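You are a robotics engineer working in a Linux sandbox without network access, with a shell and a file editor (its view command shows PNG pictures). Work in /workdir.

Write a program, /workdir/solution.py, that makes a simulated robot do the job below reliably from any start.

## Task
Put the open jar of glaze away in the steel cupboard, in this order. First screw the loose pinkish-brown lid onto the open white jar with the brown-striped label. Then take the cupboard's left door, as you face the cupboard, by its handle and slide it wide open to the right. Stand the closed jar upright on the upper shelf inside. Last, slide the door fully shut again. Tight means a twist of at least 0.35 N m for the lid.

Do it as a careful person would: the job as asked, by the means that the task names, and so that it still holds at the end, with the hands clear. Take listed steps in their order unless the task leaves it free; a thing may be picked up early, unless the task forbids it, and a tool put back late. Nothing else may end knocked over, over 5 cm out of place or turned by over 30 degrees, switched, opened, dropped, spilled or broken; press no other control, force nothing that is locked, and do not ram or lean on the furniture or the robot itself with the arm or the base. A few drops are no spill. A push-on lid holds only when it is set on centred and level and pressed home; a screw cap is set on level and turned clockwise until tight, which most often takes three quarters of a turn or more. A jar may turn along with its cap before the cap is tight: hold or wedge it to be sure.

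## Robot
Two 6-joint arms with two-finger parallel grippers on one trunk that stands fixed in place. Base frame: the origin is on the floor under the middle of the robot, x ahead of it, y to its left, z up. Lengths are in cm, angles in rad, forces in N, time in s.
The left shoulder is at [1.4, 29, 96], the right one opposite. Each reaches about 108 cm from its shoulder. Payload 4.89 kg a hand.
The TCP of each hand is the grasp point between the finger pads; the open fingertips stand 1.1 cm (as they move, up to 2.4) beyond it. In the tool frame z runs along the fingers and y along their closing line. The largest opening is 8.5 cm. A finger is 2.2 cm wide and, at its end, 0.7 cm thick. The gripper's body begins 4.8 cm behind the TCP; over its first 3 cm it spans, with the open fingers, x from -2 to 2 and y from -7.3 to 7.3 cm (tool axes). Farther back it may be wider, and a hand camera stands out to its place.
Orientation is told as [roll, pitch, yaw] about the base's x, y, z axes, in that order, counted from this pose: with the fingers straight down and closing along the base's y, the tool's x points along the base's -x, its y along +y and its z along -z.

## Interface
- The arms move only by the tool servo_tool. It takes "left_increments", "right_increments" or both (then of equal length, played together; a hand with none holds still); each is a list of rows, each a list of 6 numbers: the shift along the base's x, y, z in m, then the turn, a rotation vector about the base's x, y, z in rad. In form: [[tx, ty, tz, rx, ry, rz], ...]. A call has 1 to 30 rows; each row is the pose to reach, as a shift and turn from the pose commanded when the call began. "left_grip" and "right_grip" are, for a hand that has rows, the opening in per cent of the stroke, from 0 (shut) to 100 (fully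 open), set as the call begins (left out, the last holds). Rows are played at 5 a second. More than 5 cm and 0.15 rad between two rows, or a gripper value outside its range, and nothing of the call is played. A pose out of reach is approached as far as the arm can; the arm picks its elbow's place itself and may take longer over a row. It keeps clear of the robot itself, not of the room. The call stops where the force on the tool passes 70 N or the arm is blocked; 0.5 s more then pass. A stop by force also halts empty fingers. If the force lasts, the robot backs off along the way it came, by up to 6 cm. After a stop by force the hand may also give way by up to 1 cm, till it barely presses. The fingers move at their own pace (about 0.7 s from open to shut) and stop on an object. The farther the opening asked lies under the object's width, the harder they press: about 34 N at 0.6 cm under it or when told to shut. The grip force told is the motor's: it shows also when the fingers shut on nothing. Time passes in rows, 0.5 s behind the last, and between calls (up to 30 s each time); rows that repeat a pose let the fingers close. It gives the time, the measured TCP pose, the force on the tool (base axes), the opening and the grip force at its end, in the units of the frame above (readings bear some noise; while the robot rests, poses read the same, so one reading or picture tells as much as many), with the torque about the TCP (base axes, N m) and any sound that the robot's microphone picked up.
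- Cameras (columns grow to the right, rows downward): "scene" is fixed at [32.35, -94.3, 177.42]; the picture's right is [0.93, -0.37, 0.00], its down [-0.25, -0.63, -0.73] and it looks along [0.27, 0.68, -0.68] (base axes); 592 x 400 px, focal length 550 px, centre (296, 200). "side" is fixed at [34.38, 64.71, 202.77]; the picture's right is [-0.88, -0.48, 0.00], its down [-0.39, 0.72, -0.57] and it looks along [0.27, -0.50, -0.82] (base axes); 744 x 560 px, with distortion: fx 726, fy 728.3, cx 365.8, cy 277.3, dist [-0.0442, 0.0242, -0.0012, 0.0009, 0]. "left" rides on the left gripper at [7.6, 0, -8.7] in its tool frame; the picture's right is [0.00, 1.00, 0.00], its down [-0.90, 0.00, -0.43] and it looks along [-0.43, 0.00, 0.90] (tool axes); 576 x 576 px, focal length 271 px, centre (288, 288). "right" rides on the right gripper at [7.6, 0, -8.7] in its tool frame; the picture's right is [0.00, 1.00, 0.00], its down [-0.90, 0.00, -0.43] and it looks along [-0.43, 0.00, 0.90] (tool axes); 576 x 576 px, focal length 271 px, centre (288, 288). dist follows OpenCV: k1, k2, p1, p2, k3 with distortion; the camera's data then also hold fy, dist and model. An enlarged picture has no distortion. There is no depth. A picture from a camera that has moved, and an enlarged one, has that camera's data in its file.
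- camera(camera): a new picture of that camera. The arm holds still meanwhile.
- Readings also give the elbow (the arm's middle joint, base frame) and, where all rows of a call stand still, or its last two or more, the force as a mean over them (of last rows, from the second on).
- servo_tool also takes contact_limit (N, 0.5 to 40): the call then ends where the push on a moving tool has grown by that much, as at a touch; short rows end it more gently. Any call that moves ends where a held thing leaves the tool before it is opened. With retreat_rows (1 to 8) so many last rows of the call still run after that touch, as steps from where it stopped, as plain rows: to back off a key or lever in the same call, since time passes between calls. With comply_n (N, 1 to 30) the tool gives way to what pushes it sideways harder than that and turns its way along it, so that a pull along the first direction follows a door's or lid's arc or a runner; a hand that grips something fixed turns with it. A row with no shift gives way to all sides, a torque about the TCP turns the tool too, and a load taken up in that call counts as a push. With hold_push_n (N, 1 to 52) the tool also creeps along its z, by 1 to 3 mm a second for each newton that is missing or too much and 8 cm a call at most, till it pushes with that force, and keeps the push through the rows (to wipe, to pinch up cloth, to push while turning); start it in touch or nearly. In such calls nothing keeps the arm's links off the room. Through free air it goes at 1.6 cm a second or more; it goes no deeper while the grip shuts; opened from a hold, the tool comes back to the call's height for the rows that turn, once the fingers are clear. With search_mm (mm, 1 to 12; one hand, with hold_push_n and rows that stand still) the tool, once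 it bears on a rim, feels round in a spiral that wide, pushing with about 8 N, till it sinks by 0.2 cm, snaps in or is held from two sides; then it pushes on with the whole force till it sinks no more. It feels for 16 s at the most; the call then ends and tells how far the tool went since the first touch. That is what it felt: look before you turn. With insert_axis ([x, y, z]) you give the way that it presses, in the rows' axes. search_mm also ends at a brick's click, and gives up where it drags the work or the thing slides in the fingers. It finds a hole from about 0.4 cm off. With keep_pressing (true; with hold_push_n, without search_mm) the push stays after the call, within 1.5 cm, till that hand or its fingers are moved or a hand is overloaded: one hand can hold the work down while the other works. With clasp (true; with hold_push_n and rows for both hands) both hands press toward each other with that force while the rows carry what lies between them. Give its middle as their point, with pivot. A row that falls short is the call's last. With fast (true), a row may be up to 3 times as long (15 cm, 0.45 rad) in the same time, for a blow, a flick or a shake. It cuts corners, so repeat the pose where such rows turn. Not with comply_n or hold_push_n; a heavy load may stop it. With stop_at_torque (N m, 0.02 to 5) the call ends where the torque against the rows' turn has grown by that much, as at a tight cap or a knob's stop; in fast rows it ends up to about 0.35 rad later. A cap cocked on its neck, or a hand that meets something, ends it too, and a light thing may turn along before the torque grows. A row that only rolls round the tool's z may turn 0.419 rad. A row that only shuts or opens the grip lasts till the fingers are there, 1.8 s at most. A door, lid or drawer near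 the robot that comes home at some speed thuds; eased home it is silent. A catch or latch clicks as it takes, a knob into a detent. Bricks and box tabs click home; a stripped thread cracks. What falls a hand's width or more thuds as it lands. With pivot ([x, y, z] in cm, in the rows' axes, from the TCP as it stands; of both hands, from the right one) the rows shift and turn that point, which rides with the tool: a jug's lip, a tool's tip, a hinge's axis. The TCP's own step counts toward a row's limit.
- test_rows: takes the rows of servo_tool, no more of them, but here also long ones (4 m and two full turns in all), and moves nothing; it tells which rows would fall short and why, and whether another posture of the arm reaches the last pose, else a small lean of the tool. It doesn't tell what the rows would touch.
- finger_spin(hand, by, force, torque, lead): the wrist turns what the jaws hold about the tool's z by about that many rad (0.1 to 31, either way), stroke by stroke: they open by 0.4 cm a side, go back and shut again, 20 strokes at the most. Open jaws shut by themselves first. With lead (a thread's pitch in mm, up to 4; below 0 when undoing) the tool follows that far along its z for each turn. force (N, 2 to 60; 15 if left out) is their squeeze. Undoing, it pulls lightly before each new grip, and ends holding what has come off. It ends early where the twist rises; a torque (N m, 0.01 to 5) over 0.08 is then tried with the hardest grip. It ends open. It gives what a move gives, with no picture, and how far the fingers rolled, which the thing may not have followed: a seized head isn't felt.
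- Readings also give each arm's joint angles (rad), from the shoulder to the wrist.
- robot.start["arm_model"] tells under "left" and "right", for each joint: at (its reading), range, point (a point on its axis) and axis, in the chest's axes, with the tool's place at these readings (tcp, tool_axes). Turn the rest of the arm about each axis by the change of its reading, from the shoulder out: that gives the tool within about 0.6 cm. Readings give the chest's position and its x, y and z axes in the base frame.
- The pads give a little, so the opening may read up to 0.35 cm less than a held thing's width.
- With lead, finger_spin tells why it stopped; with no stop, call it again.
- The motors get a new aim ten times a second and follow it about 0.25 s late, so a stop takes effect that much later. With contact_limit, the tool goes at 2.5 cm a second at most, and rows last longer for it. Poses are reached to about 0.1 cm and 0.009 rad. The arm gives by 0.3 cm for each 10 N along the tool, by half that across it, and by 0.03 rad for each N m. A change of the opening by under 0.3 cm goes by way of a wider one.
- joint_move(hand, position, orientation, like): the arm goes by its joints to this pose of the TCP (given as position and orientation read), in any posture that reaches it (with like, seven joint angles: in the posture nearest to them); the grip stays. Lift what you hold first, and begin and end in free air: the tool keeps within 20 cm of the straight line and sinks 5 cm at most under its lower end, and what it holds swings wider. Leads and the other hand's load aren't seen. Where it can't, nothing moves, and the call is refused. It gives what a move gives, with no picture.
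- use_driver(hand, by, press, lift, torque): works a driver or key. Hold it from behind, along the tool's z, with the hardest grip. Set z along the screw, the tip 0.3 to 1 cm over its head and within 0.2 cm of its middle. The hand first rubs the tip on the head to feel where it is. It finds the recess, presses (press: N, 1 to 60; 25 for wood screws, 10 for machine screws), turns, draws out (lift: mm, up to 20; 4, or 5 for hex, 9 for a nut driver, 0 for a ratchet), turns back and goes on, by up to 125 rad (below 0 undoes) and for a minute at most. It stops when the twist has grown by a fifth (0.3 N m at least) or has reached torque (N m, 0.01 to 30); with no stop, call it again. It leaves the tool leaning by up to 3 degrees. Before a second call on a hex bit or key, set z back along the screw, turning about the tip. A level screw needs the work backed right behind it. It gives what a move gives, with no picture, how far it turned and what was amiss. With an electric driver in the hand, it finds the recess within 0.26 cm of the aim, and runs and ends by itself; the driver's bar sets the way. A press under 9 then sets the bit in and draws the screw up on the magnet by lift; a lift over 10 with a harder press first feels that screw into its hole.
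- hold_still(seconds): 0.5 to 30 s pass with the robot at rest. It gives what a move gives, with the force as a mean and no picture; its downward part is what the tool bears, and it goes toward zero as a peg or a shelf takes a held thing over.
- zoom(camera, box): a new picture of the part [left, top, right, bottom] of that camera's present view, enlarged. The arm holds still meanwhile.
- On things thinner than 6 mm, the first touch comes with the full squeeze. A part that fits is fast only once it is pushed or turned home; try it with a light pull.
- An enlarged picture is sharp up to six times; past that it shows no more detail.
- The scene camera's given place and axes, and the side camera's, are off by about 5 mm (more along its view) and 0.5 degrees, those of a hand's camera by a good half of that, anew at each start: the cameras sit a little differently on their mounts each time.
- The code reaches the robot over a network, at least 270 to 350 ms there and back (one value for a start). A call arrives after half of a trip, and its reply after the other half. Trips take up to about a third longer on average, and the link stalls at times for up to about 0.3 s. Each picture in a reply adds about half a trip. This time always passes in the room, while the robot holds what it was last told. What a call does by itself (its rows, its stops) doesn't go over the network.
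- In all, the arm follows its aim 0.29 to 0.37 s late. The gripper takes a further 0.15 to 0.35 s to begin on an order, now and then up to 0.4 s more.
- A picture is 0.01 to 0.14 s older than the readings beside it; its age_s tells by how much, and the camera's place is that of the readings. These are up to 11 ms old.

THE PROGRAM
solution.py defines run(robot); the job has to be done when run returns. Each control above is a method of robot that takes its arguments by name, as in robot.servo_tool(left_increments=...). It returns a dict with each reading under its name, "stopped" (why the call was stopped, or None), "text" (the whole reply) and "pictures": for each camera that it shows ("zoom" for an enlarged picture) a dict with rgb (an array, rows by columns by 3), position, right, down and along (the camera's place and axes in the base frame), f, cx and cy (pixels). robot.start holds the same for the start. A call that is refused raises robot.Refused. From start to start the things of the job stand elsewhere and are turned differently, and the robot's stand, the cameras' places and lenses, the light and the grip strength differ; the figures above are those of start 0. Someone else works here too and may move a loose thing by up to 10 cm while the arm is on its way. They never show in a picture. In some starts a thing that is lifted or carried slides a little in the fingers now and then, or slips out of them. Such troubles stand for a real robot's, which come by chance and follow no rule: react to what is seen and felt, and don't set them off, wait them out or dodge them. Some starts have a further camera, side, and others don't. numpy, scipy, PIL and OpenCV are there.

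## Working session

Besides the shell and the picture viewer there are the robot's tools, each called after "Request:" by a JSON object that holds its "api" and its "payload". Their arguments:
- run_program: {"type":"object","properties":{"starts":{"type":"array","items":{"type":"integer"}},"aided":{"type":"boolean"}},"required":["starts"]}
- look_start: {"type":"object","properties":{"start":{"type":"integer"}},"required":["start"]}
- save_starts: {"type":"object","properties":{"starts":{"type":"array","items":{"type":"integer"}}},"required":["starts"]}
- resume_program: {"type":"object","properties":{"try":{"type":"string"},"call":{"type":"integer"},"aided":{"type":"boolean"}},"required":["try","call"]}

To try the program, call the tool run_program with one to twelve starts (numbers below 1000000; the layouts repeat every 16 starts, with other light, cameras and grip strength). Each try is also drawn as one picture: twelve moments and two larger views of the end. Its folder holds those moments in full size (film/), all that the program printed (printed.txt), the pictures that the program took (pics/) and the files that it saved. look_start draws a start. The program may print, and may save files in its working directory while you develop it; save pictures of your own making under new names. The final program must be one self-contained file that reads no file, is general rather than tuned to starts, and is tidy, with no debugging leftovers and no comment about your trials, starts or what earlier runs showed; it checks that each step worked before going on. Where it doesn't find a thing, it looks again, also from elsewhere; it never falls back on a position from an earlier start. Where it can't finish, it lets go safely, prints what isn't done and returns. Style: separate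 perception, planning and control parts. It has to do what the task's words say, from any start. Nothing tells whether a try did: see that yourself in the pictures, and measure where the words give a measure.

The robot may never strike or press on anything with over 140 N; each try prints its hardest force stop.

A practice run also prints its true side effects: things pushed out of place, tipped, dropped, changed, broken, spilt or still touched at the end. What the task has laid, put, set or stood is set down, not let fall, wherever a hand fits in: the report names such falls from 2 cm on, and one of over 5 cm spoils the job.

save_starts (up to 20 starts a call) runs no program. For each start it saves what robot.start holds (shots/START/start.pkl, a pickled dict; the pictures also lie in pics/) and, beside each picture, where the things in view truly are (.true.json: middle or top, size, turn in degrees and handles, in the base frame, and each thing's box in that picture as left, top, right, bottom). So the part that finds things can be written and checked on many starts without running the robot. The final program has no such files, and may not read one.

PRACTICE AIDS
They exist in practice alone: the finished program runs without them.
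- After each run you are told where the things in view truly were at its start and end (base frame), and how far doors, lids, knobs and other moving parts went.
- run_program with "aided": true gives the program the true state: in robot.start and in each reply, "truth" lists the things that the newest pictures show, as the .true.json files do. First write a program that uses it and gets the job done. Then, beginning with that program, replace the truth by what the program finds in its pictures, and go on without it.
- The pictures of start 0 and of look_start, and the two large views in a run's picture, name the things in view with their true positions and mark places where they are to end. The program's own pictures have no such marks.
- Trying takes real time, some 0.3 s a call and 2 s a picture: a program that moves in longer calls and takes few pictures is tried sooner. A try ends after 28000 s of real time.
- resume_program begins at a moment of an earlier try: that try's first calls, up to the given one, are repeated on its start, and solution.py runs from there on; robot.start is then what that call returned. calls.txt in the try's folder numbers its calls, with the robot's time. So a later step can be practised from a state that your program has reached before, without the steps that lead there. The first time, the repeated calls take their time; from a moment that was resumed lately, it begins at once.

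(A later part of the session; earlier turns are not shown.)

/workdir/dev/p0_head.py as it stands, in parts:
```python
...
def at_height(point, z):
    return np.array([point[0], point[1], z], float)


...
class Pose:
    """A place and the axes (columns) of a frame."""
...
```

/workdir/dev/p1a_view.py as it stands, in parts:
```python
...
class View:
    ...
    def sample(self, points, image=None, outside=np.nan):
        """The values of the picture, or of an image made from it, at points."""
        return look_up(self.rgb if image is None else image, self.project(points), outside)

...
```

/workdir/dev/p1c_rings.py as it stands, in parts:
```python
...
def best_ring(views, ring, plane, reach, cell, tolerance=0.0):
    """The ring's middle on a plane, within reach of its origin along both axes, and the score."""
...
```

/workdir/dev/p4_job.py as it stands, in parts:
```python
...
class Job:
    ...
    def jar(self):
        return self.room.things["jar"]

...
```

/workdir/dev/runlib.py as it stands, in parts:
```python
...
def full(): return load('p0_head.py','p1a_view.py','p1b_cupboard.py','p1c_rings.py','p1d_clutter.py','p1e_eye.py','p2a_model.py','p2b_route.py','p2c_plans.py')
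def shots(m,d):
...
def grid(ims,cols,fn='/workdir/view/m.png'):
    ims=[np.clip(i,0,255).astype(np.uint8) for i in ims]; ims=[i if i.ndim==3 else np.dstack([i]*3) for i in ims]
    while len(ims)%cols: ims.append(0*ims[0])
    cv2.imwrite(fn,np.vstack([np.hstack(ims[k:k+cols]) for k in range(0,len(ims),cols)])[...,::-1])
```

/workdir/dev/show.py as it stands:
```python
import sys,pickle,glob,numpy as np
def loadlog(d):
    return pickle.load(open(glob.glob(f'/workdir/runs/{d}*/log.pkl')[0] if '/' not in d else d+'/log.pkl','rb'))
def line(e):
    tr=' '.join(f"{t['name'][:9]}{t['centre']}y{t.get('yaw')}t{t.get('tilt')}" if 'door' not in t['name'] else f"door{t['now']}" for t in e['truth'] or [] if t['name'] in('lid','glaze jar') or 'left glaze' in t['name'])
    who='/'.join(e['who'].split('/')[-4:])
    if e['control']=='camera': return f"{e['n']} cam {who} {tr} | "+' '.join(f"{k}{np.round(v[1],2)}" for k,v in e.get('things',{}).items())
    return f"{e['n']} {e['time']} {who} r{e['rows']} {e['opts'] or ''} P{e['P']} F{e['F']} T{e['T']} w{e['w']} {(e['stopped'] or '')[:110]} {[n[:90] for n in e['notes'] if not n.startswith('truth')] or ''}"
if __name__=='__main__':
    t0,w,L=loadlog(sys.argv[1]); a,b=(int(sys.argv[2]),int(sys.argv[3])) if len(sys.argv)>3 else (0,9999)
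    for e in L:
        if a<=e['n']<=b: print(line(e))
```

View /workdir/runs/015_start5/film.png

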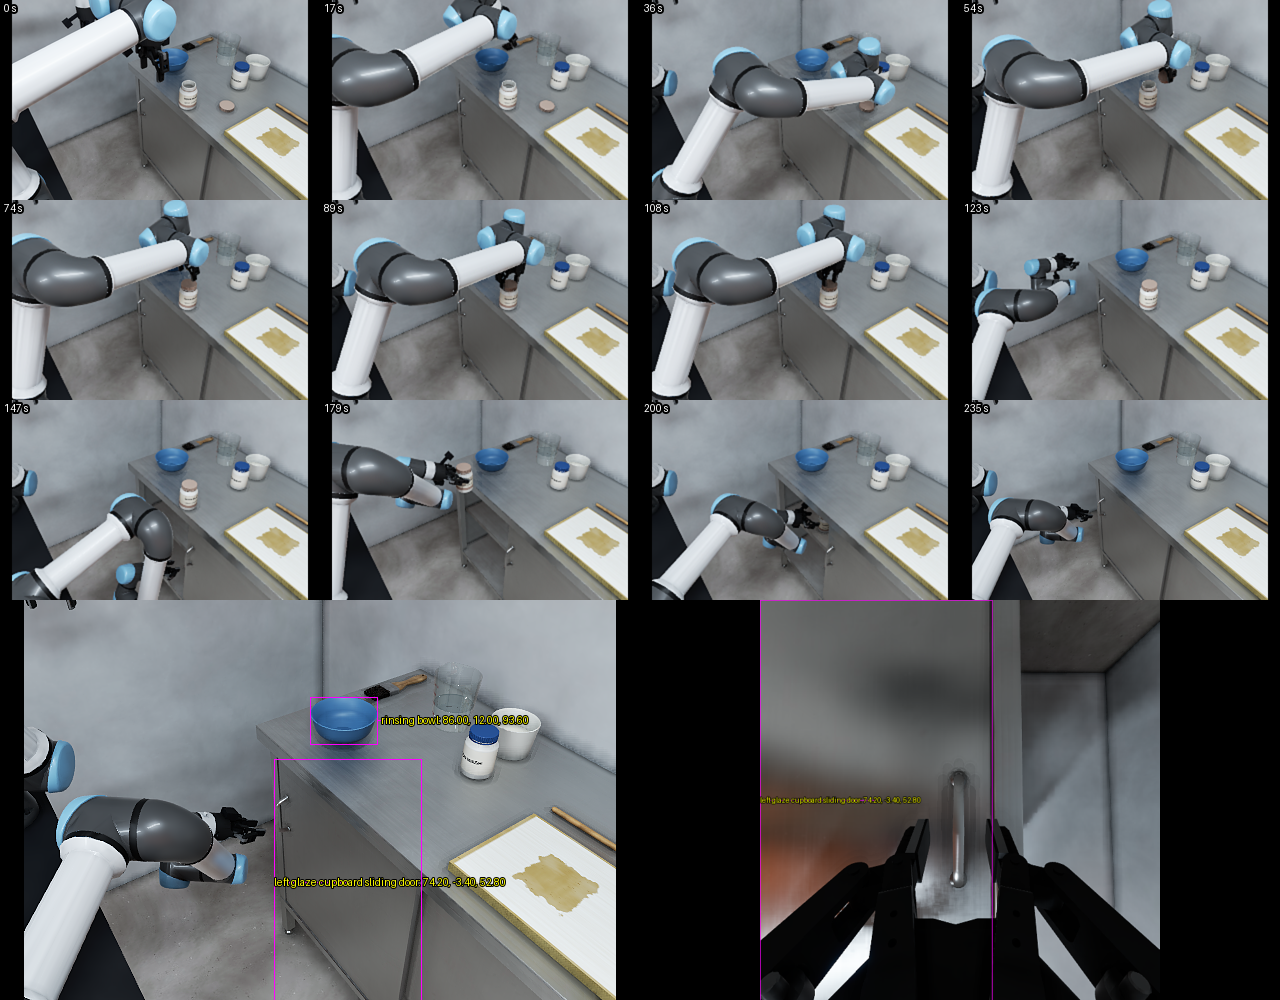

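```bash
cd /workdir/dev; python3 show.py 015_start5 22 200 | cut -c1-300
```

```text
22 cam close_jar/set_lid_on/_c glaze jar[74.0, -16.0, 95.6]y-13.0t0 door0.0 lid[83.2, -28.0, 105.7]y180.0t0 lid[103.0, -18.6, 100.9]y-90.0t0 | jar[ 73.99 -16.11  90.  ]
23 54.1 set_lid_on/travel/follow/servo r28  P[77.31, -21.42, 108.37] F[-0.3, 0.4, -0.5] T[0.0, 0.03, -0.02] w6.47  
24 60.6 set_lid_on/travel/follow/servo r28  P[70.18, -16.33, 108.0] F[0.1, 0.0, -0.3] T[0.05, -0.02, 0.04] w6.47  
25 62.8 set_lid_on/travel/follow/servo r6  P[68.7, -15.83, 107.19] F[-0.6, 0.1, 0.2] T[-0.03, -0.01, -0.02] w6.47  
26 cam close_jar/set_lid_on/look_at glaze jar[74.0, -16.0, 95.6]y-13.0t0 door0.0 lid[68.8, -15.8, 105.7]y163.0t0 lid[103.0, -18.6, 100.9]y-90.0t0 | jar[ 73.99 -16.11  90.  ]
27 65.2 close_jar/set_lid_on/servo r5  P[73.89, -16.1, 105.26] F[0.2, 1.1, -0.2] T[-0.01, 0.0, 0.0] w6.47  
28 67.4 set_lid_on/set_down/feel/servo r6 {'contact_limit': 3.0} P[73.92, -16.04, 103.23] F[0.2, 0.1, -0.1] T[0.02, 0.0, 0.01] w6.47  
29 69.4 set_lid_on/set_down/feel/servo r12 {'contact_limit': 3.0} P[73.91, -16.07, 102.67] F[0.7, 0.1, 0.5] T[0.07, -0.01, 0.02] w6.47 stopped in row 6 (right hand): the force on the tool changed by as much as was asked; the commanded pose now l 
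30 72.0 set_lid_on/release/set_opening/servo r6 {'right_grip': 92.35294117647058} P[73.92, -16.07, 102.67] F[0.5, -0.8, 0.4] T[-0.02, -0.03, -0.02] w7.86  
31 73.7 close_jar/set_lid_on/servo r4  P[72.63, -16.09, 107.55] F[0.6, 0.0, 0.8] T[-0.01, -0.02, -0.02] w7.86  
32 76.7 approach/travel/follow/servo r7  P[74.04, -16.08, 106.48] F[0.5, 1.2, 0.2] T[0.0, 0.01, -0.01] w7.86  
33 cam close_jar/screw_lid_down/approach/look_at glaze jar[74.0, -16.1, 95.6]y-13.0t0 door0.0 lid[74.0, -16.1, 101.2]y163.0t0 lid[103.0, -18.6, 100.9]y-90.0t0 | jar[ 74.01 -16.08  90.  ]
34 80.2 screw_lid_down/approach/feel/servo r10 {'contact_limit': 5.0} P[74.09, -16.26, 102.52] F[0.4, -0.3, 0.4] T[-0.01, -0.01, 0.01] w7.82  
35 82.8 screw_lid_down/grip/set_opening/servo r6 {'right_grip': 0.0} P[74.1, -16.22, 102.56] F[-0.1, 1.0, 0.2] T[-0.02, -0.01, -0.02] w6.41  
36 89.3 close_jar/screw_lid_down/twist/servo r30 {'stop_at_torque': 0.14, 'hold_push_n': 24.0} P[74.14, -16.12, 102.24] F[0.4, 0.9, 1.3] T[0.02, 0.01, -0.04] w6.41 stopped in row 27 (right hand): the torque grew by the amount asked; the commanded pose is now the measured on 
37 91.5 close_jar/screw_lid_down/servo r6 {'hold_push_n': 2.0} P[74.14, -16.12, 102.24] F[0.1, 0.2, 2.5] T[0.01, 0.03, -0.03] w6.41  
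38 94.4 screw_lid_down/release/set_opening/servo r6 {'right_grip': 92.35294117647058} P[74.14, -16.12, 102.24] F[-0.6, 0.7, 0.4] T[0.03, -0.01, 0.0] w7.89  
39 96.0 close_jar/screw_lid_down/servo r3  P[74.09, -16.13, 106.21] F[0.9, 0.6, 0.6] T[-0.01, 0.01, -0.02] w7.89  
40 cam close_jar/tighten_lid/look_at glaze jar[74.1, -16.3, 95.6]y-13.0t0 door0.0 lid[74.1, -16.3, 100.9]y-89.0t0 lid[103.0, -18.6, 100.9]y-90.0t0 | jar[ 74.08 -16.2   90.  ]
41 98.5 close_jar/tighten_lid/servo r2 {'right_grip': 47.05882352941176} P[74.21, -16.19, 105.48] F[-0.2, 0.6, -0.1] T[0.01, -0.03, -0.02] w4.03  
42 102.2 close_jar/tighten_lid/feel/servo r16 {'contact_limit': 4.0} P[74.16, -16.15, 103.92] F[-0.8, -0.3, 1.0] T[0.01, -0.03, 0.03] w4.03 stopped in row 14 (right hand): the force on the tool changed by as much as was asked; the commanded pose now  
43 105.5 close_jar/tighten_lid/press/servo r9  P[74.13, -16.13, 103.77] F[-3.8, -1.6, 41.1] T[-0.07, 0.28, -0.01] w4.33  
44 108.1 close_jar/tighten_lid/press/servo r4  P[74.11, -16.15, 103.71] F[-5.0, -2.7, 55.7] T[-0.15, 0.27, -0.01] w4.5  
45 109.5 close_jar/tighten_lid/press/servo r2  P[74.09, -16.14, 103.7] F[-6.3, -2.2, 58.4] T[-0.15, 0.26, -0.01] w4.55  
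46 112.2 close_jar/tighten_lid/twist/servo r5 {'stop_at_torque': 1.0} P[74.15, -16.02, 103.72] F[-3.9, -0.1, 58.4] T[-0.24, 0.07, 0.45] w4.55  
47 114.5 close_jar/tighten_lid/servo r9  P[74.07, -16.29, 103.96] F[0.3, -0.6, -0.8] T[0.02, 0.01, -0.02] w4.67 stopped in row 8 (right hand): the held thing left the tool; the commanded pose is now the measured one 
48 116.1 close_jar/tighten_lid/servo r3  P[74.19, -16.13, 108.55] F[-1.2, -0.4, 1.0] T[0.01, -0.02, -0.02] w4.02  
49 122.8 slide_door/travel/follow/servo r28  P[64.81, 37.58, 88.39] F[0.6, -0.1, 0.1] T[0.0, -0.01, -0.03] w4.02  
50 126.8 slide_door/travel/follow/servo r15  P[62.12, 20.79, 63.07] F[0.1, -0.4, 0.7] T[-0.02, 0.0, 0.02] w4.02  
51 130.9 open_door/slide_door/feel/servo r16 {'contact_limit': 5.0} P[69.21, 20.89, 63.19] F[0.0, 0.0, 0.7] T[-0.01, -0.01, 0.03] w4.02  
52 133.7 slide_door/grip/set_opening/servo r6 {'right_grip': 0.0} P[69.21, 20.89, 63.19] F[1.7, 2.3, 0.5] T[-0.13, -0.17, 0.01] w1.09  
53 139.0 open_door/slide_door/servo r22  P[69.15, -20.65, 63.22] F[3.7, 1.6, 3.3] T[0.03, 0.2, 0.11] w1.09  
54 142.4 open_door/slide_door/feel/servo r20 {'contact_limit': 8.0} P[69.16, -23.0, 63.19] F[2.4, 0.9, 2.4] T[0.11, 0.18, 0.14] w1.09 stopped in row 13 (right hand): the force on the tool changed by as much as was asked; the commanded pose now  
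55 145.4 slide_door/release/set_opening/servo r6 {'right_grip': 47.05882352941176} P[69.16, -23.0, 63.19] F[-0.4, 0.4, -0.1] T[0.0, 0.01, -0.01] w4.05  
56 147.1 open_door/slide_door/servo r4  P[62.05, -23.02, 63.19] F[0.1, -0.3, 0.4] T[0.0, -0.01, 0.02] w4.05  
57 155.1 approach/travel/follow/servo r28  P[62.37, -10.09, 101.22] F[0.2, -1.5, 0.3] T[0.01, 0.02, 0.04] w4.05  
58 157.2 approach/travel/follow/servo r6  P[60.44, -14.11, 108.86] F[0.4, 0.0, -0.1] T[-0.02, 0.0, 0.01] w4.05  
59 160.1 approach/travel/set_opening/servo r6 {'right_grip': 100.0} P[60.44, -14.1, 108.86] F[0.0, -0.2, -0.5] T[0.02, 0.01, 0.0] w8.52  
60 cam move_jar/take/approach/look_at glaze jar[74.1, -16.3, 95.6]y-11.0t0 door44.0 lid[74.1, -16.3, 100.9]y-96.0t0 lid[103.0, -18.6, 100.9]y-90.0t0 | jar[ 74.13 -16.18  90.  ]
61 163.0 move_jar/take/approach/servo r7  P[66.64, -15.13, 100.34] F[1.1, 0.7, 0.7] T[0.02, 0.03, 0.0] w8.52  
62 cam move_jar/take/approach/look_at glaze jar[74.1, -16.3, 95.6]y-11.0t0 door44.0 lid[74.1, -16.3, 100.9]y-96.0t0 lid[103.0, -18.6, 100.9]y-90.0t0 | jar[ 73.71 -16.23  90.  ]
63 167.9 take/approach/feel/servo r17 {'contact_limit': 5.0} P[73.41, -16.26, 96.93] F[0.8, 0.3, -0.2] T[0.0, -0.03, 0.02] w8.52  
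64 170.7 take/grip/set_opening/servo r6 {'right_grip': 0.0} P[73.4, -16.25, 96.96] F[-0.8, 0.0, -0.2] T[-0.02, -0.02, 0.0] w7.57  
65 cam shelve_jar/move_jar/_c glaze jar[74.1, -16.4, 95.6]y-12.0t0 door44.0 lid[74.1, -16.4, 100.9]y-96.0t0 lid[103.0, -18.6, 100.9]y-90.0t0 | 
66 172.7 move_jar/_c/carry/servo r3  P[73.38, -16.2, 99.99] F[-0.2, 0.3, -3.3] T[-0.01, 0.04, -0.04] w7.57  
67 cam shelve_jar/move_jar/_c glaze jar[74.1, -16.3, 98.7]y-12.0t0 door44.0 lid[74.0, -16.3, 104.0]y-96.0t0 lid[103.0, -18.6, 100.9]y-90.0t0 | 
68 175.6 move_jar/_c/carry/servo r7  P[62.29, -14.44, 99.99] F[-0.3, -1.6, -3.5] T[-0.02, 0.06, 0.03] w7.57  
69 cam shelve_jar/move_jar/_c glaze jar[63.0, -14.5, 98.7]y-12.0t0 door44.0 lid[63.0, -14.6, 104.0]y-96.0t0 lid[103.0, -18.6, 100.9]y-90.0t0 | 
70 179.0 move_jar/_c/carry/servo r10  P[62.3, 1.61, 99.99] F[-1.2, -1.2, -3.3] T[-0.02, 0.07, 0.02] w7.57  
71 cam shelve_jar/move_jar/_c glaze jar[63.0, 1.5, 98.7]y-11.0t1 door44.0 lid[63.0, 1.5, 104.0]y-96.0t1 | 
72 183.3 move_jar/_c/carry/servo r14  P[62.29, 1.69, 73.99] F[-0.4, -0.7, -3.9] T[-0.03, 0.01, -0.01] w7.57  
73 cam shelve_jar/move_jar/_c glaze jar[63.0, 1.6, 72.7]y-12.0t0 door44.0 lid[62.9, 1.5, 78.0]y-97.0t0 | 
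74 186.3 move_jar/_c/carry/servo r8  P[72.06, 0.79, 65.51] F[-0.6, 0.9, -5.0] T[-0.03, 0.06, 0.01] w7.57  
75 cam shelve_jar/move_jar/_c glaze jar[72.7, 0.7, 64.2]y-12.0t0 door44.0 lid[72.7, 0.7, 69.5]y-96.0t0 | 
76 189.6 move_jar/_c/carry/servo r9  P[86.71, -0.19, 65.49] F[0.2, 0.4, -3.8] T[-0.01, 0.03, 0.0] w7.57  
77 cam shelve_jar/move_jar/_c glaze jar[87.4, -0.3, 64.2]y-12.0t0 door44.0 lid[87.4, -0.3, 69.4]y-96.0t0 lid[103.0, -18.6, 100.9]y-90.0t0 | 
78 192.4 move_jar/set_down/feel/servo r7 {'contact_limit': 3.0} P[86.86, -0.13, 62.51] F[-0.3, 0.5, -3.2] T[-0.03, 0.03, -0.03] w7.57  
79 195.4 move_jar/set_down/feel/servo r12 {'contact_limit': 3.0} P[86.81, -0.14, 61.46] F[0.4, -0.4, -3.2] T[0.0, 0.04, 0.0] w7.57 stopped in row 10 (right hand): the force on the tool changed by as much as was asked; the commanded pose now  
80 197.7 move_jar/release/set_opening/servo r6 {'right_grip': 100.0} P[86.81, -0.14, 61.46] F[0.1, -0.8, -0.5] T[-0.02, -0.01, 0.03] w8.53  
81 200.1 shelve_jar/move_jar/servo r7  P[80.03, 0.86, 65.31] F[-0.1, 0.9, 0.6] T[0.02, 0.01, 0.03] w8.53  
82 cam shelve_jar/move_jar/look_at glaze jar[87.5, -0.2, 60.1]y-11.0t0 door44.0 lid[87.5, -0.2, 65.4]y-96.0t0 | jar[87.19 -0.21 54.46]
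83 203.2 shelve_jar/move_jar/servo r8  P[65.44, 1.89, 65.26] F[-1.1, -0.4, -0.4] T[0.02, -0.01, -0.02] w8.53  
84 209.9 slide_door/travel/follow/servo r28  P[61.92, -22.28, 60.43] F[-0.5, -0.5, -0.4] T[-0.03, -0.02, 0.02] w8.53  
85 211.8 slide_door/travel/follow/servo r5  P[62.12, -23.13, 63.15] F[0.1, -0.4, -0.7] T[0.01, -0.03, 0.0] w8.53  
86 214.9 slide_door/travel/set_opening/servo r6 {'right_grip': 47.05882352941176} P[62.12, -23.12, 63.14] F[-0.4, -0.5, 0.4] T[0.01, 0.01, 0.05] w4.03  
87 219.1 shut_door/slide_door/feel/servo r16 {'contact_limit': 5.0} P[69.22, -23.02, 63.09] F[0.5, 0.2, 0.1] T[0.01, 0.0, -0.03] w4.03  
88 221.8 slide_door/grip/set_opening/servo r6 {'right_grip': 0.0} P[69.22, -23.02, 63.09] F[0.9, 0.1, -0.4] T[-0.07, -0.09, -0.01] w1.09  
89 227.2 shut_door/slide_door/servo r22  P[69.22, 18.23, 63.11] F[3.8, -2.6, -0.2] T[0.0, 0.01, -0.17] w1.09  
90 230.8 shut_door/slide_door/feel/servo r20 {'contact_limit': 8.0} P[69.22, 20.98, 63.13] F[-0.8, -3.7, 0.3] T[-0.03, 0.17, -0.07] w1.09 stopped in row 14 (right hand): the force on the tool changed by as much as was asked; the commanded pose now  ['heard: thud']
91 233.6 slide_door/release/set_opening/servo r6 {'right_grip': 47.05882352941176} P[69.19, 21.03, 63.23] F[-0.7, 0.3, 0.9] T[0.01, -0.02, 0.01] w4.03  
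92 235.3 shut_door/slide_door/servo r4  P[62.15, 20.93, 63.3] F[-0.1, 0.6, -0.7] T[0.0, 0.0, 0.01] w4.03  
```

```bash
cd /workdir/dev && python3 show.py 015_start0 10 78 | cut -c1-290
```

```text
10 29.2 approach/travel/follow/servo r28  P[74.55, -10.21, 110.1] F[-0.1, -0.1, 0.6] T[-0.01, -0.02, -0.01] w8.53  
11 31.2 approach/travel/follow/servo r5  P[72.71, -10.58, 109.09] F[0.8, 1.5, -0.3] T[0.02, 0.0, 0.05] w8.53  
12 cam move_jar/take/approach/look_at glaze jar[86.5, -14.9, 95.6]y158.0t0 door0.0 lid[87.0, -27.0, 90.7]y-180.0t0 lid[103.0, -8.3, 100.9]y-90.0t0 | jar[ 86.56 -14.92  90.  ] lid[ 87.35 -27.12  90.  ]
13 34.3 move_jar/take/approach/servo r7  P[79.3, -12.78, 99.61] F[0.3, 0.7, -0.2] T[0.01, 0.0, -0.01] w8.53  
14 cam move_jar/take/approach/look_at glaze jar[86.5, -14.9, 95.6]y158.0t0 door0.0 lid[87.0, -27.0, 90.7]y-180.0t0 lid[103.0, -8.3, 100.9]y-90.0t0 | jar[ 86.41 -14.93  90.  ] lid[ 87.35 -27.12  90.  ]
15 39.4 take/approach/feel/servo r17 {'contact_limit': 5.0} P[85.99, -14.82, 97.03] F[-0.3, 0.5, 0.1] T[0.0, 0.02, -0.01] w8.53  
16 42.0 take/grip/set_opening/servo r6 {'right_grip': 0.0} P[85.99, -14.82, 97.04] F[-0.3, 0.4, 0.4] T[-0.02, 0.0, 0.0] w7.53  
17 cam close_jar/make_jar_handy/move_jar/_c glaze jar[86.5, -15.0, 95.6]y157.0t0 door0.0 lid[87.0, -27.0, 90.7]y-180.0t0 lid[103.0, -8.3, 100.9]y-90.0t0 | lid[ 87.35 -27.12  90.  ]
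18 44.2 move_jar/_c/carry/servo r3  P[86.17, -14.77, 98.49] F[0.6, 0.0, -4.2] T[0.0, 0.02, 0.04] w7.53  
19 cam close_jar/make_jar_handy/move_jar/_c glaze jar[86.7, -14.9, 97.1]y157.0t1 door0.0 lid[87.0, -27.0, 90.7]y-180.0t0 lid[103.0, -8.3, 100.9]y-90.0t0 | lid[ 87.35 -27.12  90.  ]
20 47.5 move_jar/_c/carry/servo r8  P[79.45, -17.91, 98.43] F[0.6, -0.5, -4.6] T[-0.01, 0.02, -0.02] w7.53  
21 cam close_jar/make_jar_handy/move_jar/_c glaze jar[79.9, -18.1, 97.0]y157.0t0 door0.0 lid[87.0, -27.0, 90.7]y-180.0t0 lid[103.0, -8.3, 100.9]y-90.0t0 | lid[ 87.35 -27.12  90.  ]
22 49.6 move_jar/set_down/feel/servo r3 {'contact_limit': 3.0} P[79.54, -17.95, 97.44] F[0.4, -0.4, -3.6] T[0.01, 0.04, -0.01] w7.53  
23 51.6 move_jar/set_down/feel/servo r11 {'contact_limit': 3.0} P[79.52, -17.92, 97.06] F[0.6, 0.1, -3.9] T[0.01, 0.03, 0.03] w7.53 stopped in row 5 (right hand): the force on the tool changed by as much as was asked; the commanded pose now l 
24 54.2 move_jar/release/set_opening/servo r6 {'right_grip': 100.0} P[79.53, -17.93, 97.07] F[0.6, 0.5, -0.2] T[0.01, -0.02, 0.02] w8.51  
25 56.4 close_jar/make_jar_handy/move_jar/servo r6  P[72.72, -15.84, 99.52] F[0.1, 0.9, -0.6] T[0.03, 0.0, -0.02] w8.51  
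26 cam close_jar/make_jar_handy/move_jar/look_at glaze jar[80.1, -18.1, 95.6]y157.0t0 door0.0 lid[87.0, -27.0, 90.7]y-180.0t0 lid[103.0, -8.3, 100.9]y-90.0t0 | lid[ 87.35 -27.12  90.  ] jar[ 79.95 -18.03  90.07]
27 59.5 close_jar/make_jar_handy/move_jar/servo r7  P[65.94, -13.76, 109.09] F[0.5, -0.5, -0.5] T[-0.01, 0.04, 0.01] w8.51  
28 66.4 approach/travel/follow/servo r28  P[85.94, -22.23, 109.18] F[-0.7, 1.0, 0.6] T[0.01, 0.0, 0.0] w8.51  
29 72.3 approach/travel/follow/servo r24  P[86.43, -30.87, 107.24] F[-0.9, -0.1, 0.4] T[-0.02, 0.0, -0.03] w8.51  
30 74.7 approach/travel/set_opening/servo r6 {'right_grip': 92.35294117647058} P[86.43, -30.86, 107.25] F[0.8, -0.1, -0.1] T[0.01, 0.02, 0.0] w7.92  
31 cam set_lid_on/take/approach/look_at glaze jar[80.1, -18.1, 95.6]y157.0t0 door0.0 lid[87.0, -27.0, 90.7]y-180.0t0 lid[103.0, -8.3, 100.9]y-90.0t0 | lid[ 87.35 -27.12  90.  ] jar[ 80.   -18.04  90.  ]
32 78.0 set_lid_on/take/approach/servo r8  P[86.86, -27.91, 95.52] F[0.1, -0.2, -0.6] T[-0.01, 0.0, 0.03] w7.92  
33 cam set_lid_on/take/approach/look_at glaze jar[80.1, -18.1, 95.6]y157.0t0 door0.0 lid[87.0, -27.0, 90.7]y-180.0t0 lid[103.0, -8.3, 100.9]y-90.0t0 | lid[ 87.02 -27.    90.  ] jar[ 80.   -18.04  90.  ]
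34 81.4 take/approach/feel/servo r9 {'contact_limit': 5.0} P[86.97, -27.14, 92.34] F[0.3, 0.0, 0.5] T[0.02, -0.01, -0.02] w7.92  
35 84.3 take/grip/set_opening/servo r6 {'right_grip': 0.0} P[86.96, -27.15, 92.24] F[-0.2, -0.2, 0.0] T[0.02, 0.02, 0.01] w6.38  
36 cam close_jar/set_lid_on/_c glaze jar[80.1, -18.1, 95.6]y157.0t0 door0.0 lid[87.0, -27.0, 90.8]y180.0t0 lid[103.0, -8.3, 100.9]y-90.0t0 | jar[ 80.   -18.04  90.  ]
37 86.2 set_lid_on/_c/carry/servo r2  P[86.92, -27.01, 93.24] F[-0.2, 1.0, -0.7] T[0.02, -0.03, 0.03] w6.38  
38 cam close_jar/set_lid_on/_c glaze jar[80.1, -18.1, 95.6]y157.0t0 door0.0 lid[87.0, -26.9, 91.8]y180.0t0 lid[103.0, -8.3, 100.9]y-90.0t0 | jar[ 80.   -18.04  90.  ]
39 89.7 set_lid_on/_c/carry/servo r9  P[86.14, -30.86, 107.23] F[-0.8, 0.4, 0.3] T[-0.01, -0.01, 0.0] w6.38  
40 cam close_jar/set_lid_on/_c glaze jar[80.1, -18.1, 95.6]y157.0t0 door0.0 lid[86.2, -30.7, 105.7]y180.0t0 lid[103.0, -8.3, 100.9]y-90.0t0 | jar[ 80.   -18.04  90.  ]
41 92.6 set_lid_on/travel/follow/servo r6  P[78.58, -23.11, 107.21] F[0.3, 0.4, -0.2] T[0.02, -0.02, 0.02] w6.38  
42 cam close_jar/set_lid_on/look_at glaze jar[80.1, -18.1, 95.6]y157.0t0 door0.0 lid[78.6, -23.0, 105.7]y180.0t0 lid[103.0, -8.3, 100.9]y-90.0t0 | jar[ 80.   -18.04  90.  ]
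43 95.3 close_jar/set_lid_on/servo r5  P[80.04, -18.28, 105.22] F[-0.6, 0.5, -0.9] T[-0.01, 0.0, -0.03] w6.38  
44 97.4 set_lid_on/set_down/feel/servo r6 {'contact_limit': 3.0} P[80.11, -18.11, 103.51] F[0.6, -0.4, 1.2] T[-0.04, 0.01, 0.01] w6.38 stopped in row 6 (right hand): the force on the tool changed by as much as was asked; the commanded pose now l 
45 99.2 recover/back_off/servo r4  P[79.96, -19.12, 107.31] F[0.0, -0.6, -0.5] T[0.01, -0.02, -0.02] w6.38  
46 104.6 survey/travel/follow/servo r22  P[67.03, -39.0, 128.12] F[0.3, 0.5, -0.5] T[0.0, 0.0, 0.03] w6.33  
47 cam close_jar/survey glaze jar[80.1, -18.1, 95.6]y157.0t0 door0.0 lid[67.9, -39.0, 127.0]y-81.0t45 | jar[ 80.16 -18.1   90.  ]
48 107.4 close_jar/survey/servo r5  P[66.84, -25.06, 128.88] F[0.4, -0.3, 0.0] T[0.01, 0.0, 0.01] w6.33  
49 cam close_jar/survey glaze jar[80.1, -18.1, 95.6]y157.0t0 door0.0 lid[67.7, -25.1, 127.8]y-80.0t45 | jar[ 80.16 -18.1   90.  ]
50 110.2 close_jar/survey/servo r6  P[66.27, -11.06, 127.01] F[0.0, -0.2, -0.5] T[0.04, 0.0, -0.01] w6.33  
51 cam close_jar/survey glaze jar[80.1, -18.1, 95.6]y157.0t0 door0.0 lid[67.1, -11.1, 125.9]y-80.0t45 lid[103.0, -8.3, 100.9]y-90.0t0 | jar[ 80.16 -18.1   90.  ]
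52 113.0 close_jar/survey/servo r6  P[74.03, -22.01, 119.94] F[-0.3, -0.6, 0.5] T[0.0, -0.01, 0.01] w6.33  
53 cam close_jar/survey glaze jar[80.1, -18.1, 95.6]y157.0t0 door0.0 lid[74.9, -22.0, 118.8]y-81.0t45 lid[103.0, -8.3, 100.9]y-90.0t0 | jar[ 80.16 -18.1   90.  ]
54 122.8 set_lid_on/travel/follow/servo r22  P[78.72, -23.15, 107.31] F[-0.2, -0.9, 0.6] T[-0.02, 0.03, -0.01] w6.33  
55 cam close_jar/set_lid_on/look_at glaze jar[80.1, -18.1, 95.6]y157.0t0 door0.0 lid[78.8, -22.9, 106.3]y178.0t3 lid[103.0, -8.3, 100.9]y-90.0t0 | jar[ 80.15 -18.11  90.  ]
56 125.5 close_jar/set_lid_on/servo r5  P[80.2, -18.23, 105.12] F[-0.7, 0.8, -0.3] T[0.0, 0.0, 0.0] w6.33  
57 127.5 set_lid_on/set_down/feel/servo r5 {'contact_limit': 3.0} P[80.01, -18.2, 103.23] F[0.8, -0.8, 0.5] T[0.0, 0.01, 0.0] w6.33  
58 130.3 set_lid_on/set_down/feel/servo r12 {'contact_limit': 3.0} P[80.03, -18.18, 102.37] F[0.0, -0.3, 0.7] T[0.0, 0.03, 0.03] w6.33 stopped in row 10 (right hand): the force on the tool changed by as much as was asked; the commanded pose now  
59 133.0 set_lid_on/release/set_opening/servo r6 {'right_grip': 92.35294117647058} P[80.05, -18.22, 102.4] F[0.0, -0.5, 0.2] T[0.03, 0.0, 0.01] w7.86  
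60 134.8 close_jar/set_lid_on/servo r4  P[79.6, -19.49, 107.64] F[-0.5, 0.2, -0.1] T[0.03, -0.02, 0.02] w7.86  
61 142.1 approach/travel/follow/servo r28  P[79.08, -21.21, 107.26] F[0.1, 0.0, -0.4] T[0.01, -0.02, 0.03] w7.86  
62 147.0 approach/travel/follow/servo r19  P[80.24, -18.11, 106.42] F[0.0, -0.3, 0.2] T[0.03, 0.01, 0.02] w7.86  
63 cam close_jar/screw_lid_down/approach/look_at glaze jar[80.1, -18.0, 95.6]y157.0t0 door0.0 lid[80.1, -18.0, 101.2]y178.0t0 lid[103.0, -8.3, 100.9]y-90.0t0 | jar[ 80.11 -18.11  90.  ]
64 150.6 screw_lid_down/approach/feel/servo r10 {'contact_limit': 5.0} P[80.18, -17.99, 102.44] F[-0.7, 0.0, -0.2] T[0.0, -0.03, -0.02] w7.86  
65 153.5 screw_lid_down/grip/set_opening/servo r6 {'right_grip': 0.0} P[80.18, -18.01, 102.45] F[0.5, 0.2, 0.1] T[-0.01, -0.04, 0.04] w6.35  
66 159.8 close_jar/screw_lid_down/twist/servo r30 {'stop_at_torque': 0.14, 'hold_push_n': 24.0} P[80.31, -18.07, 102.14] F[0.4, 0.7, 1.4] T[0.0, 0.02, -0.04] w6.35 stopped in row 28 (right hand): the torque grew by the amount asked; the commanded pose is now the measured on 
67 162.0 close_jar/screw_lid_down/servo r6 {'hold_push_n': 2.0} P[80.31, -18.07, 102.14] F[0.5, -0.7, 2.3] T[0.0, -0.01, -0.04] w6.35  
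68 164.9 screw_lid_down/release/set_opening/servo r6 {'right_grip': 92.35294117647058} P[80.31, -18.05, 102.06] F[0.2, -0.1, -0.5] T[-0.01, 0.01, 0.03] w7.88  
69 166.5 close_jar/screw_lid_down/servo r3  P[80.1, -17.99, 106.05] F[-0.1, 0.7, 0.0] T[0.03, -0.04, -0.02] w7.88  
70 cam close_jar/tighten_lid/look_at glaze jar[80.3, -18.1, 95.6]y146.0t0 door0.0 lid[80.3, -18.1, 100.9]y-81.0t0 lid[103.0, -8.3, 100.9]y-90.0t0 | jar[ 80.19 -18.02  90.  ]
71 168.7 close_jar/tighten_lid/servo r3 {'right_grip': 47.05882352941176} P[80.45, -18.11, 105.43] F[-0.2, -0.6, 0.7] T[-0.03, -0.01, 0.0] w3.95  
72 172.6 close_jar/tighten_lid/feel/servo r15 {'contact_limit': 4.0} P[80.42, -18.11, 103.93] F[0.0, -0.3, 1.1] T[0.03, 0.04, 0.04] w3.95 stopped in row 14 (right hand): the force on the tool changed by as much as was asked; the commanded pose now  
73 176.0 close_jar/tighten_lid/press/servo r9  P[80.34, -18.08, 103.79] F[-3.1, -1.1, 38.7] T[-0.05, 0.16, -0.01] w4.2  
74 178.5 close_jar/tighten_lid/press/servo r4  P[80.3, -18.08, 103.75] F[-5.8, -2.1, 53.5] T[-0.11, 0.23, 0.01] w4.33  
75 180.0 close_jar/tighten_lid/press/servo r2  P[80.3, -18.07, 103.73] F[-6.2, -0.3, 57.2] T[-0.09, 0.18, 0.0] w4.37  
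76 181.4 close_jar/tighten_lid/press/servo r2  P[80.29, -18.06, 103.72] F[-8.0, -0.8, 61.6] T[-0.16, 0.18, -0.02] w4.43  
77 183.8 close_jar/tighten_lid/twist/servo r5 {'stop_at_torque': 1.0} P[80.38, -18.0, 103.7] F[-4.9, 1.4, 60.1] T[-0.28, 0.13, 0.32] w4.43  
78 185.9 close_jar/tighten_lid/twist/servo r5 {'stop_at_torque': 1.0} P[80.59, -18.1, 103.68] F[3.5, 0.9, 59.9] T[-0.52, -0.08, 0.56] w4.54  
```

```bash
cd /workdir/dev && python3 show.py 015_start2 10 75 | cut -c1-290
```

```text
10 29.3 approach/travel/follow/servo r19  P[73.69, 70.93, 107.07] F[-0.1, -0.7, 0.0] T[-0.02, -0.02, -0.01] w8.51  
11 31.8 approach/travel/set_opening/servo r6 {'left_grip': 92.35294117647058} P[73.69, 70.92, 107.06] F[-0.1, -0.5, 0.3] T[0.02, 0.0, -0.02] w7.91  
12 cam set_lid_on/take/approach/look_at glaze jar[63.7, 88.6, 95.6]y62.0t0 door0.0 lid[73.5, 70.7, 90.7]y-135.0t0 lid[79.2, 93.4, 100.9]y-45.0t0 | jar[63.75 88.65 90.  ] lid[73.78 71.03 90.  ]
13 34.6 set_lid_on/take/approach/servo r7  P[73.71, 70.82, 95.57] F[0.8, 0.0, -0.4] T[-0.03, -0.04, -0.01] w7.91  
14 cam set_lid_on/take/approach/look_at glaze jar[63.7, 88.6, 95.6]y62.0t0 door0.0 lid[73.5, 70.7, 90.7]y-135.0t0 lid[79.2, 93.4, 100.9]y-45.0t0 | jar[63.75 88.65 90.  ] lid[73.65 70.83 90.  ]
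15 37.8 take/approach/feel/servo r9 {'contact_limit': 5.0} P[73.57, 70.75, 92.05] F[0.2, -0.3, 0.0] T[0.03, -0.03, 0.01] w7.91  
16 40.5 take/grip/set_opening/servo r6 {'left_grip': 0.0} P[73.57, 70.75, 92.05] F[-0.3, -0.6, 0.2] T[0.01, 0.01, 0.02] w6.46  
17 cam close_jar/set_lid_on/_c glaze jar[63.7, 88.6, 95.6]y62.0t0 door0.0 lid[73.6, 70.8, 90.8]y-135.0t0 lid[79.2, 93.4, 100.9]y-45.0t0 | jar[63.75 88.65 90.  ]
18 42.5 set_lid_on/_c/carry/servo r2  P[73.57, 70.74, 93.07] F[-0.4, 0.4, -0.6] T[0.04, -0.02, -0.02] w6.46  
19 cam close_jar/set_lid_on/_c glaze jar[63.7, 88.6, 95.6]y62.0t0 door0.0 lid[73.6, 70.8, 91.8]y-136.0t0 lid[79.2, 93.4, 100.9]y-45.0t0 | jar[63.75 88.65 90.  ]
20 46.4 set_lid_on/_c/carry/servo r8  P[73.64, 70.77, 107.05] F[1.3, 0.1, -1.3] T[0.01, -0.02, 0.0] w0.0 stopped in row 8 (left hand): the held thing left the tool; the commanded pose is now the measured one ['heard: thud']
21 49.5 recover/release/set_opening/servo r6 {'left_grip': 92.35294117647058} P[73.64, 70.77, 107.05] F[0.8, -1.1, 0.2] T[0.02, -0.04, 0.02] w7.83  
22 50.8 recover/back_off/servo r2  P[73.64, 70.77, 107.05] F[-0.3, 0.1, -0.5] T[0.0, 0.0, -0.01] w7.83  
23 55.5 survey/travel/follow/servo r19  P[67.92, 48.49, 128.06] F[0.0, -0.1, 0.3] T[-0.01, 0.0, 0.01] w7.83  
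24 58.1 survey/travel/set_opening/servo r6 {'left_grip': 100.0} P[67.93, 48.5, 128.05] F[-0.9, -1.3, -0.4] T[0.0, -0.02, 0.01] w8.52  
25 cam close_jar/survey glaze jar[63.7, 88.6, 95.6]y62.0t0 door0.0 lid[73.6, 70.7, 90.7]y-165.0t0 | jar[63.75 88.65 90.  ]
26 60.6 close_jar/survey/servo r6  P[57.96, 58.42, 128.95] F[-0.4, 0.2, 0.1] T[-0.03, 0.0, 0.0] w8.52  
27 cam close_jar/survey glaze jar[63.7, 88.6, 95.6]y62.0t0 door0.0 lid[73.6, 70.7, 90.7]y-165.0t0 | jar[63.75 88.65 90.  ]
28 63.2 close_jar/survey/servo r6  P[47.39, 67.42, 127.0] F[-0.1, -0.6, -0.2] T[-0.02, 0.02, -0.02] w8.52  
29 cam close_jar/survey glaze jar[63.7, 88.6, 95.6]y62.0t0 door0.0 lid[73.6, 70.7, 90.7]y-165.0t0 | jar[63.75 88.65 90.  ]
30 65.8 close_jar/survey/servo r6  P[60.85, 65.45, 119.96] F[-0.1, 0.6, -0.2] T[-0.02, -0.04, -0.03] w8.52  
31 cam close_jar/survey glaze jar[63.7, 88.6, 95.6]y62.0t0 door0.0 lid[73.6, 70.7, 90.7]y-165.0t0 lid[79.2, 93.4, 100.9]y-45.0t0 | jar[63.75 88.65 90.  ]
32 77.1 approach/travel/follow/servo r27  P[73.77, 71.02, 107.08] F[-0.1, -0.1, -0.1] T[-0.05, 0.02, -0.01] w8.52  
33 79.6 approach/travel/set_opening/servo r6 {'left_grip': 92.35294117647058} P[73.76, 71.02, 107.08] F[0.7, 0.7, 0.0] T[-0.01, 0.01, 0.04] w7.9  
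34 cam set_lid_on/take/approach/look_at glaze jar[63.7, 88.6, 95.6]y62.0t0 door0.0 lid[73.6, 70.7, 90.7]y-165.0t0 lid[79.2, 93.4, 100.9]y-45.0t0 | jar[63.77 88.69 90.  ] lid[73.79 71.02 90.  ]
35 82.4 set_lid_on/take/approach/servo r7  P[73.45, 70.8, 95.63] F[0.2, 0.3, -0.6] T[0.01, 0.01, 0.01] w7.9  
36 cam set_lid_on/take/approach/look_at glaze jar[63.7, 88.6, 95.6]y62.0t0 door0.0 lid[73.6, 70.7, 90.7]y-165.0t0 lid[79.2, 93.4, 100.9]y-45.0t0 | jar[63.77 88.69 90.  ] lid[73.41 70.72 90.  ]
37 85.7 take/approach/feel/servo r9 {'contact_limit': 5.0} P[73.45, 70.65, 92.02] F[0.2, -0.3, -0.8] T[0.0, 0.02, -0.02] w7.9  
38 88.3 take/grip/set_opening/servo r6 {'left_grip': 0.0} P[73.45, 70.64, 92.04] F[0.6, 0.4, 0.8] T[-0.01, -0.01, -0.01] w6.49  
39 cam close_jar/set_lid_on/_c glaze jar[63.7, 88.6, 95.6]y62.0t0 door0.0 lid[73.6, 70.6, 90.8]y-165.0t1 lid[79.2, 93.4, 100.9]y-45.0t0 | jar[63.77 88.69 90.  ]
40 90.1 set_lid_on/_c/carry/servo r2  P[73.54, 70.69, 93.02] F[-0.1, 0.4, -0.3] T[0.0, 0.01, 0.0] w6.49  
41 cam close_jar/set_lid_on/_c glaze jar[63.7, 88.6, 95.6]y62.0t0 door0.0 lid[73.6, 70.7, 91.8]y-166.0t1 lid[79.2, 93.4, 100.9]y-45.0t0 | jar[63.77 88.69 90.  ]
42 93.3 set_lid_on/_c/carry/servo r9  P[73.42, 70.71, 107.02] F[0.7, 0.6, 0.0] T[0.03, 0.01, -0.01] w6.49  
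43 cam close_jar/set_lid_on/_c glaze jar[63.7, 88.6, 95.6]y62.0t0 door0.0 lid[73.5, 70.7, 105.8]y-165.0t1 lid[79.2, 93.4, 100.9]y-45.0t0 | jar[63.77 88.69 90.  ]
44 96.5 set_lid_on/travel/follow/servo r9  P[59.82, 88.63, 107.08] F[0.5, 0.0, 0.4] T[0.03, 0.01, -0.02] w6.45  
45 cam close_jar/set_lid_on/look_at glaze jar[63.7, 88.6, 95.6]y62.0t0 door0.0 lid[59.9, 88.6, 105.9]y-163.0t0 lid[79.2, 93.4, 100.9]y-45.0t0 | jar[63.77 88.69 90.  ]
46 98.8 close_jar/set_lid_on/servo r4  P[63.66, 88.54, 105.04] F[-0.8, -0.6, -1.0] T[0.01, 0.04, 0.01] w6.45  
47 100.7 set_lid_on/set_down/feel/servo r5 {'contact_limit': 3.0} P[63.64, 88.57, 103.09] F[0.1, 0.4, -0.6] T[-0.04, -0.04, -0.02] w6.45  
48 102.8 set_lid_on/set_down/feel/servo r12 {'contact_limit': 3.0} P[63.68, 88.56, 102.48] F[0.2, 0.3, 0.1] T[-0.04, -0.01, 0.03] w6.45 stopped in row 6 (left hand): the force on the tool changed by as much as was asked; the commanded pose now li 
49 105.2 set_lid_on/release/set_opening/servo r6 {'left_grip': 92.35294117647058} P[63.68, 88.55, 102.48] F[0.8, -0.3, 0.6] T[-0.01, 0.02, 0.0] w7.89  
50 107.0 close_jar/set_lid_on/servo r4  P[63.58, 88.51, 107.58] F[-0.1, -0.6, -0.4] T[0.0, 0.01, 0.02] w7.89  
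51 109.1 approach/travel/follow/servo r4  P[63.67, 88.55, 106.45] F[0.1, -0.5, 0.1] T[0.02, -0.03, 0.0] w7.83  
52 cam close_jar/screw_lid_down/approach/look_at glaze jar[63.8, 88.7, 95.6]y62.0t0 door0.0 lid[63.8, 88.7, 101.2]y-163.0t0 lid[79.2, 93.4, 100.9]y-45.0t0 | jar[63.65 88.53 90.  ]
53 112.5 screw_lid_down/approach/feel/servo r10 {'contact_limit': 5.0} P[63.98, 88.64, 102.49] F[-0.1, -0.8, 0.0] T[0.02, 0.01, -0.01] w7.88  
54 115.2 screw_lid_down/grip/set_opening/servo r6 {'left_grip': 0.0} P[63.97, 88.67, 102.52] F[-0.5, 0.0, -0.5] T[0.01, 0.02, 0.02] w6.42  
55 121.5 close_jar/screw_lid_down/twist/servo r30 {'stop_at_torque': 0.14, 'hold_push_n': 24.0} P[64.07, 88.82, 102.01] F[1.1, 1.3, -0.5] T[0.07, -0.03, -0.02] w6.42 stopped in row 28 (left hand): the torque grew by the amount asked; the commanded pose is now the measured one 
56 123.6 close_jar/screw_lid_down/servo r6 {'hold_push_n': 2.0} P[64.08, 88.84, 102.0] F[0.3, 0.3, 3.0] T[0.0, -0.09, 0.06] w6.42  
57 126.1 screw_lid_down/release/set_opening/servo r6 {'left_grip': 92.35294117647058} P[64.05, 88.86, 101.89] F[-0.9, 0.0, -0.4] T[-0.03, -0.01, 0.0] w7.92  
58 127.6 close_jar/screw_lid_down/servo r3  P[64.09, 88.76, 105.88] F[-0.6, 0.2, 0.6] T[0.02, -0.03, 0.01] w7.92  
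59 cam close_jar/tighten_lid/look_at glaze jar[64.1, 88.7, 95.6]y54.0t0 door0.0 lid[64.1, 88.7, 100.9]y-63.0t0 lid[79.2, 93.4, 100.9]y-45.0t0 | jar[63.93 88.65 90.  ]
60 129.6 close_jar/tighten_lid/servo r3 {'left_grip': 47.05882352941176} P[64.16, 88.8, 105.5] F[0.9, -0.8, -0.2] T[-0.02, 0.0, 0.0] w4.04  
61 133.3 close_jar/tighten_lid/feel/servo r16 {'contact_limit': 4.0} P[64.13, 88.82, 103.91] F[-1.4, 0.8, 0.4] T[0.0, 0.04, -0.01] w4.04 stopped in row 14 (left hand): the force on the tool changed by as much as was asked; the commanded pose now l 
62 136.7 close_jar/tighten_lid/press/servo r9  P[64.1, 88.82, 103.82] F[-2.3, -5.1, 40.9] T[-0.27, 0.32, 0.01] w4.1  
63 138.4 close_jar/tighten_lid/press/servo r4  P[64.04, 88.77, 103.72] F[-4.5, -3.9, 52.8] T[-0.2, 0.1, 0.03] w4.42  
64 139.7 close_jar/tighten_lid/press/servo r2  P[64.05, 88.78, 103.7] F[-4.6, -3.1, 56.5] T[-0.23, 0.17, -0.02] w4.49  
65 141.6 close_jar/tighten_lid/press/servo r2  P[64.06, 88.8, 103.68] F[-6.0, -3.2, 59.3] T[-0.17, 0.18, -0.02] w4.59  
66 144.9 close_jar/tighten_lid/twist/servo r5 {'stop_at_torque': 1.0} P[64.06, 88.89, 103.69] F[-4.9, -2.0, 60.1] T[-0.25, -0.17, 0.25] w4.57  
67 147.5 close_jar/tighten_lid/twist/servo r5 {'stop_at_torque': 1.0} P[64.31, 89.07, 103.72] F[4.1, 4.4, 60.3] T[-0.26, -0.35, 0.23] w4.42  
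68 150.2 close_jar/tighten_lid/twist/servo r5 {'stop_at_torque': 1.0} P[64.37, 88.93, 103.7] F[3.8, 1.2, 60.2] T[-0.48, -0.71, 0.45] w4.5  
69 152.4 close_jar/tighten_lid/servo r9  P[64.04, 88.84, 103.89] F[-0.6, 0.3, -0.9] T[0.01, -0.03, -0.03] w5.35 stopped in row 8 (left hand): the held thing left the tool; the commanded pose is now the measured one 
70 154.1 close_jar/tighten_lid/servo r4  P[64.07, 88.79, 108.49] F[-0.4, 0.3, 0.7] T[-0.02, 0.01, 0.02] w4.0  
71 161.0 slide_door/travel/follow/servo r28  P[16.46, 114.3, 68.0] F[-0.9, -1.0, -0.4] T[0.01, 0.01, -0.01] w4.0  
72 164.3 slide_door/travel/follow/servo r12  P[22.18, 87.43, 63.25] F[-0.4, 0.2, 0.5] T[-0.05, 0.0, 0.04] w4.0  
73 168.2 open_door/slide_door/feel/servo r15 {'contact_limit': 5.0} P[26.99, 92.43, 63.2] F[-0.6, -0.2, -0.3] T[-0.01, -0.03, -0.03] w4.0  
74 170.9 slide_door/grip/set_opening/servo r6 {'left_grip': 0.0} P[27.18, 92.26, 63.19] F[7.1, -5.6, 1.3] T[-0.06, 0.01, 0.06] w1.09  
75 176.2 open_door/slide_door/servo r22  P[56.14, 63.29, 63.23] F[-2.4, -1.1, -0.7] T[-0.04, -0.08, 0.12] w1.09  
```

```bash
cd /workdir/dev && cat > t25.py <<'E'
from runlib import *
import glob,sys
m=full()
ims=[]
for d in sys.argv[1:]:
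  for v in shots(m,d):
    if v.who.endswith('set_lid_on/look_at') and v.jar:
        top=m.at_height(v.jar['centre'],101.3)
        p,sc=m.best_ring([v],m.JAR_RIM,m.Pose(top,np.eye(3)),(1,1),0.05)
        print(d,v.n,round(sc,2),(p-top).round(2),'cam',(v.frame.point-top).round(1))
        x,y=np.meshgrid(np.arange(-6,6,0.03),np.arange(-6,6,0.03)); g=top+np.dstack([x,-y,0*x])
        im=np.nan_to_num(v.sample(g)); ims.append(im*1.3); L=np.log(im+20); ims.append(128+300*(L@np.float32([1,-.8,-.2]))-20)
grid(ims,4)
E
python3 t25.py 013_start5 015_start5 015_start0 015_start2
```

```text
013_start5 23 0.32 [0.   0.12 0.  ] cam [ 0.  -0.3 16.5]
013_start5 34 0.31 [ 0.06 -0.04  0.  ] cam [ 0.1 -0.3 16.6]
013_start5 45 0.3 [0.06 0.01 0.  ] cam [ 0.1 -0.1 16.4]
013_start5 56 0.34 [0.04 0.07 0.  ] cam [ 0.1 -0.4 16.6]
015_start5 26 0.46 [ 0.   -0.08  0.  ] cam [-0.1 -0.2 16.5]
015_start0 42 0.41 [0.06 0.   0.  ] cam [-0.3  0.3 16. ]
015_start0 55 0.38 [0. 0. 0.] cam [-0.1  0.3 16. ]
015_start2 45 0.68 [-0.05 -0.07  0.  ] cam [ 3.8  0.2 14.3]
```

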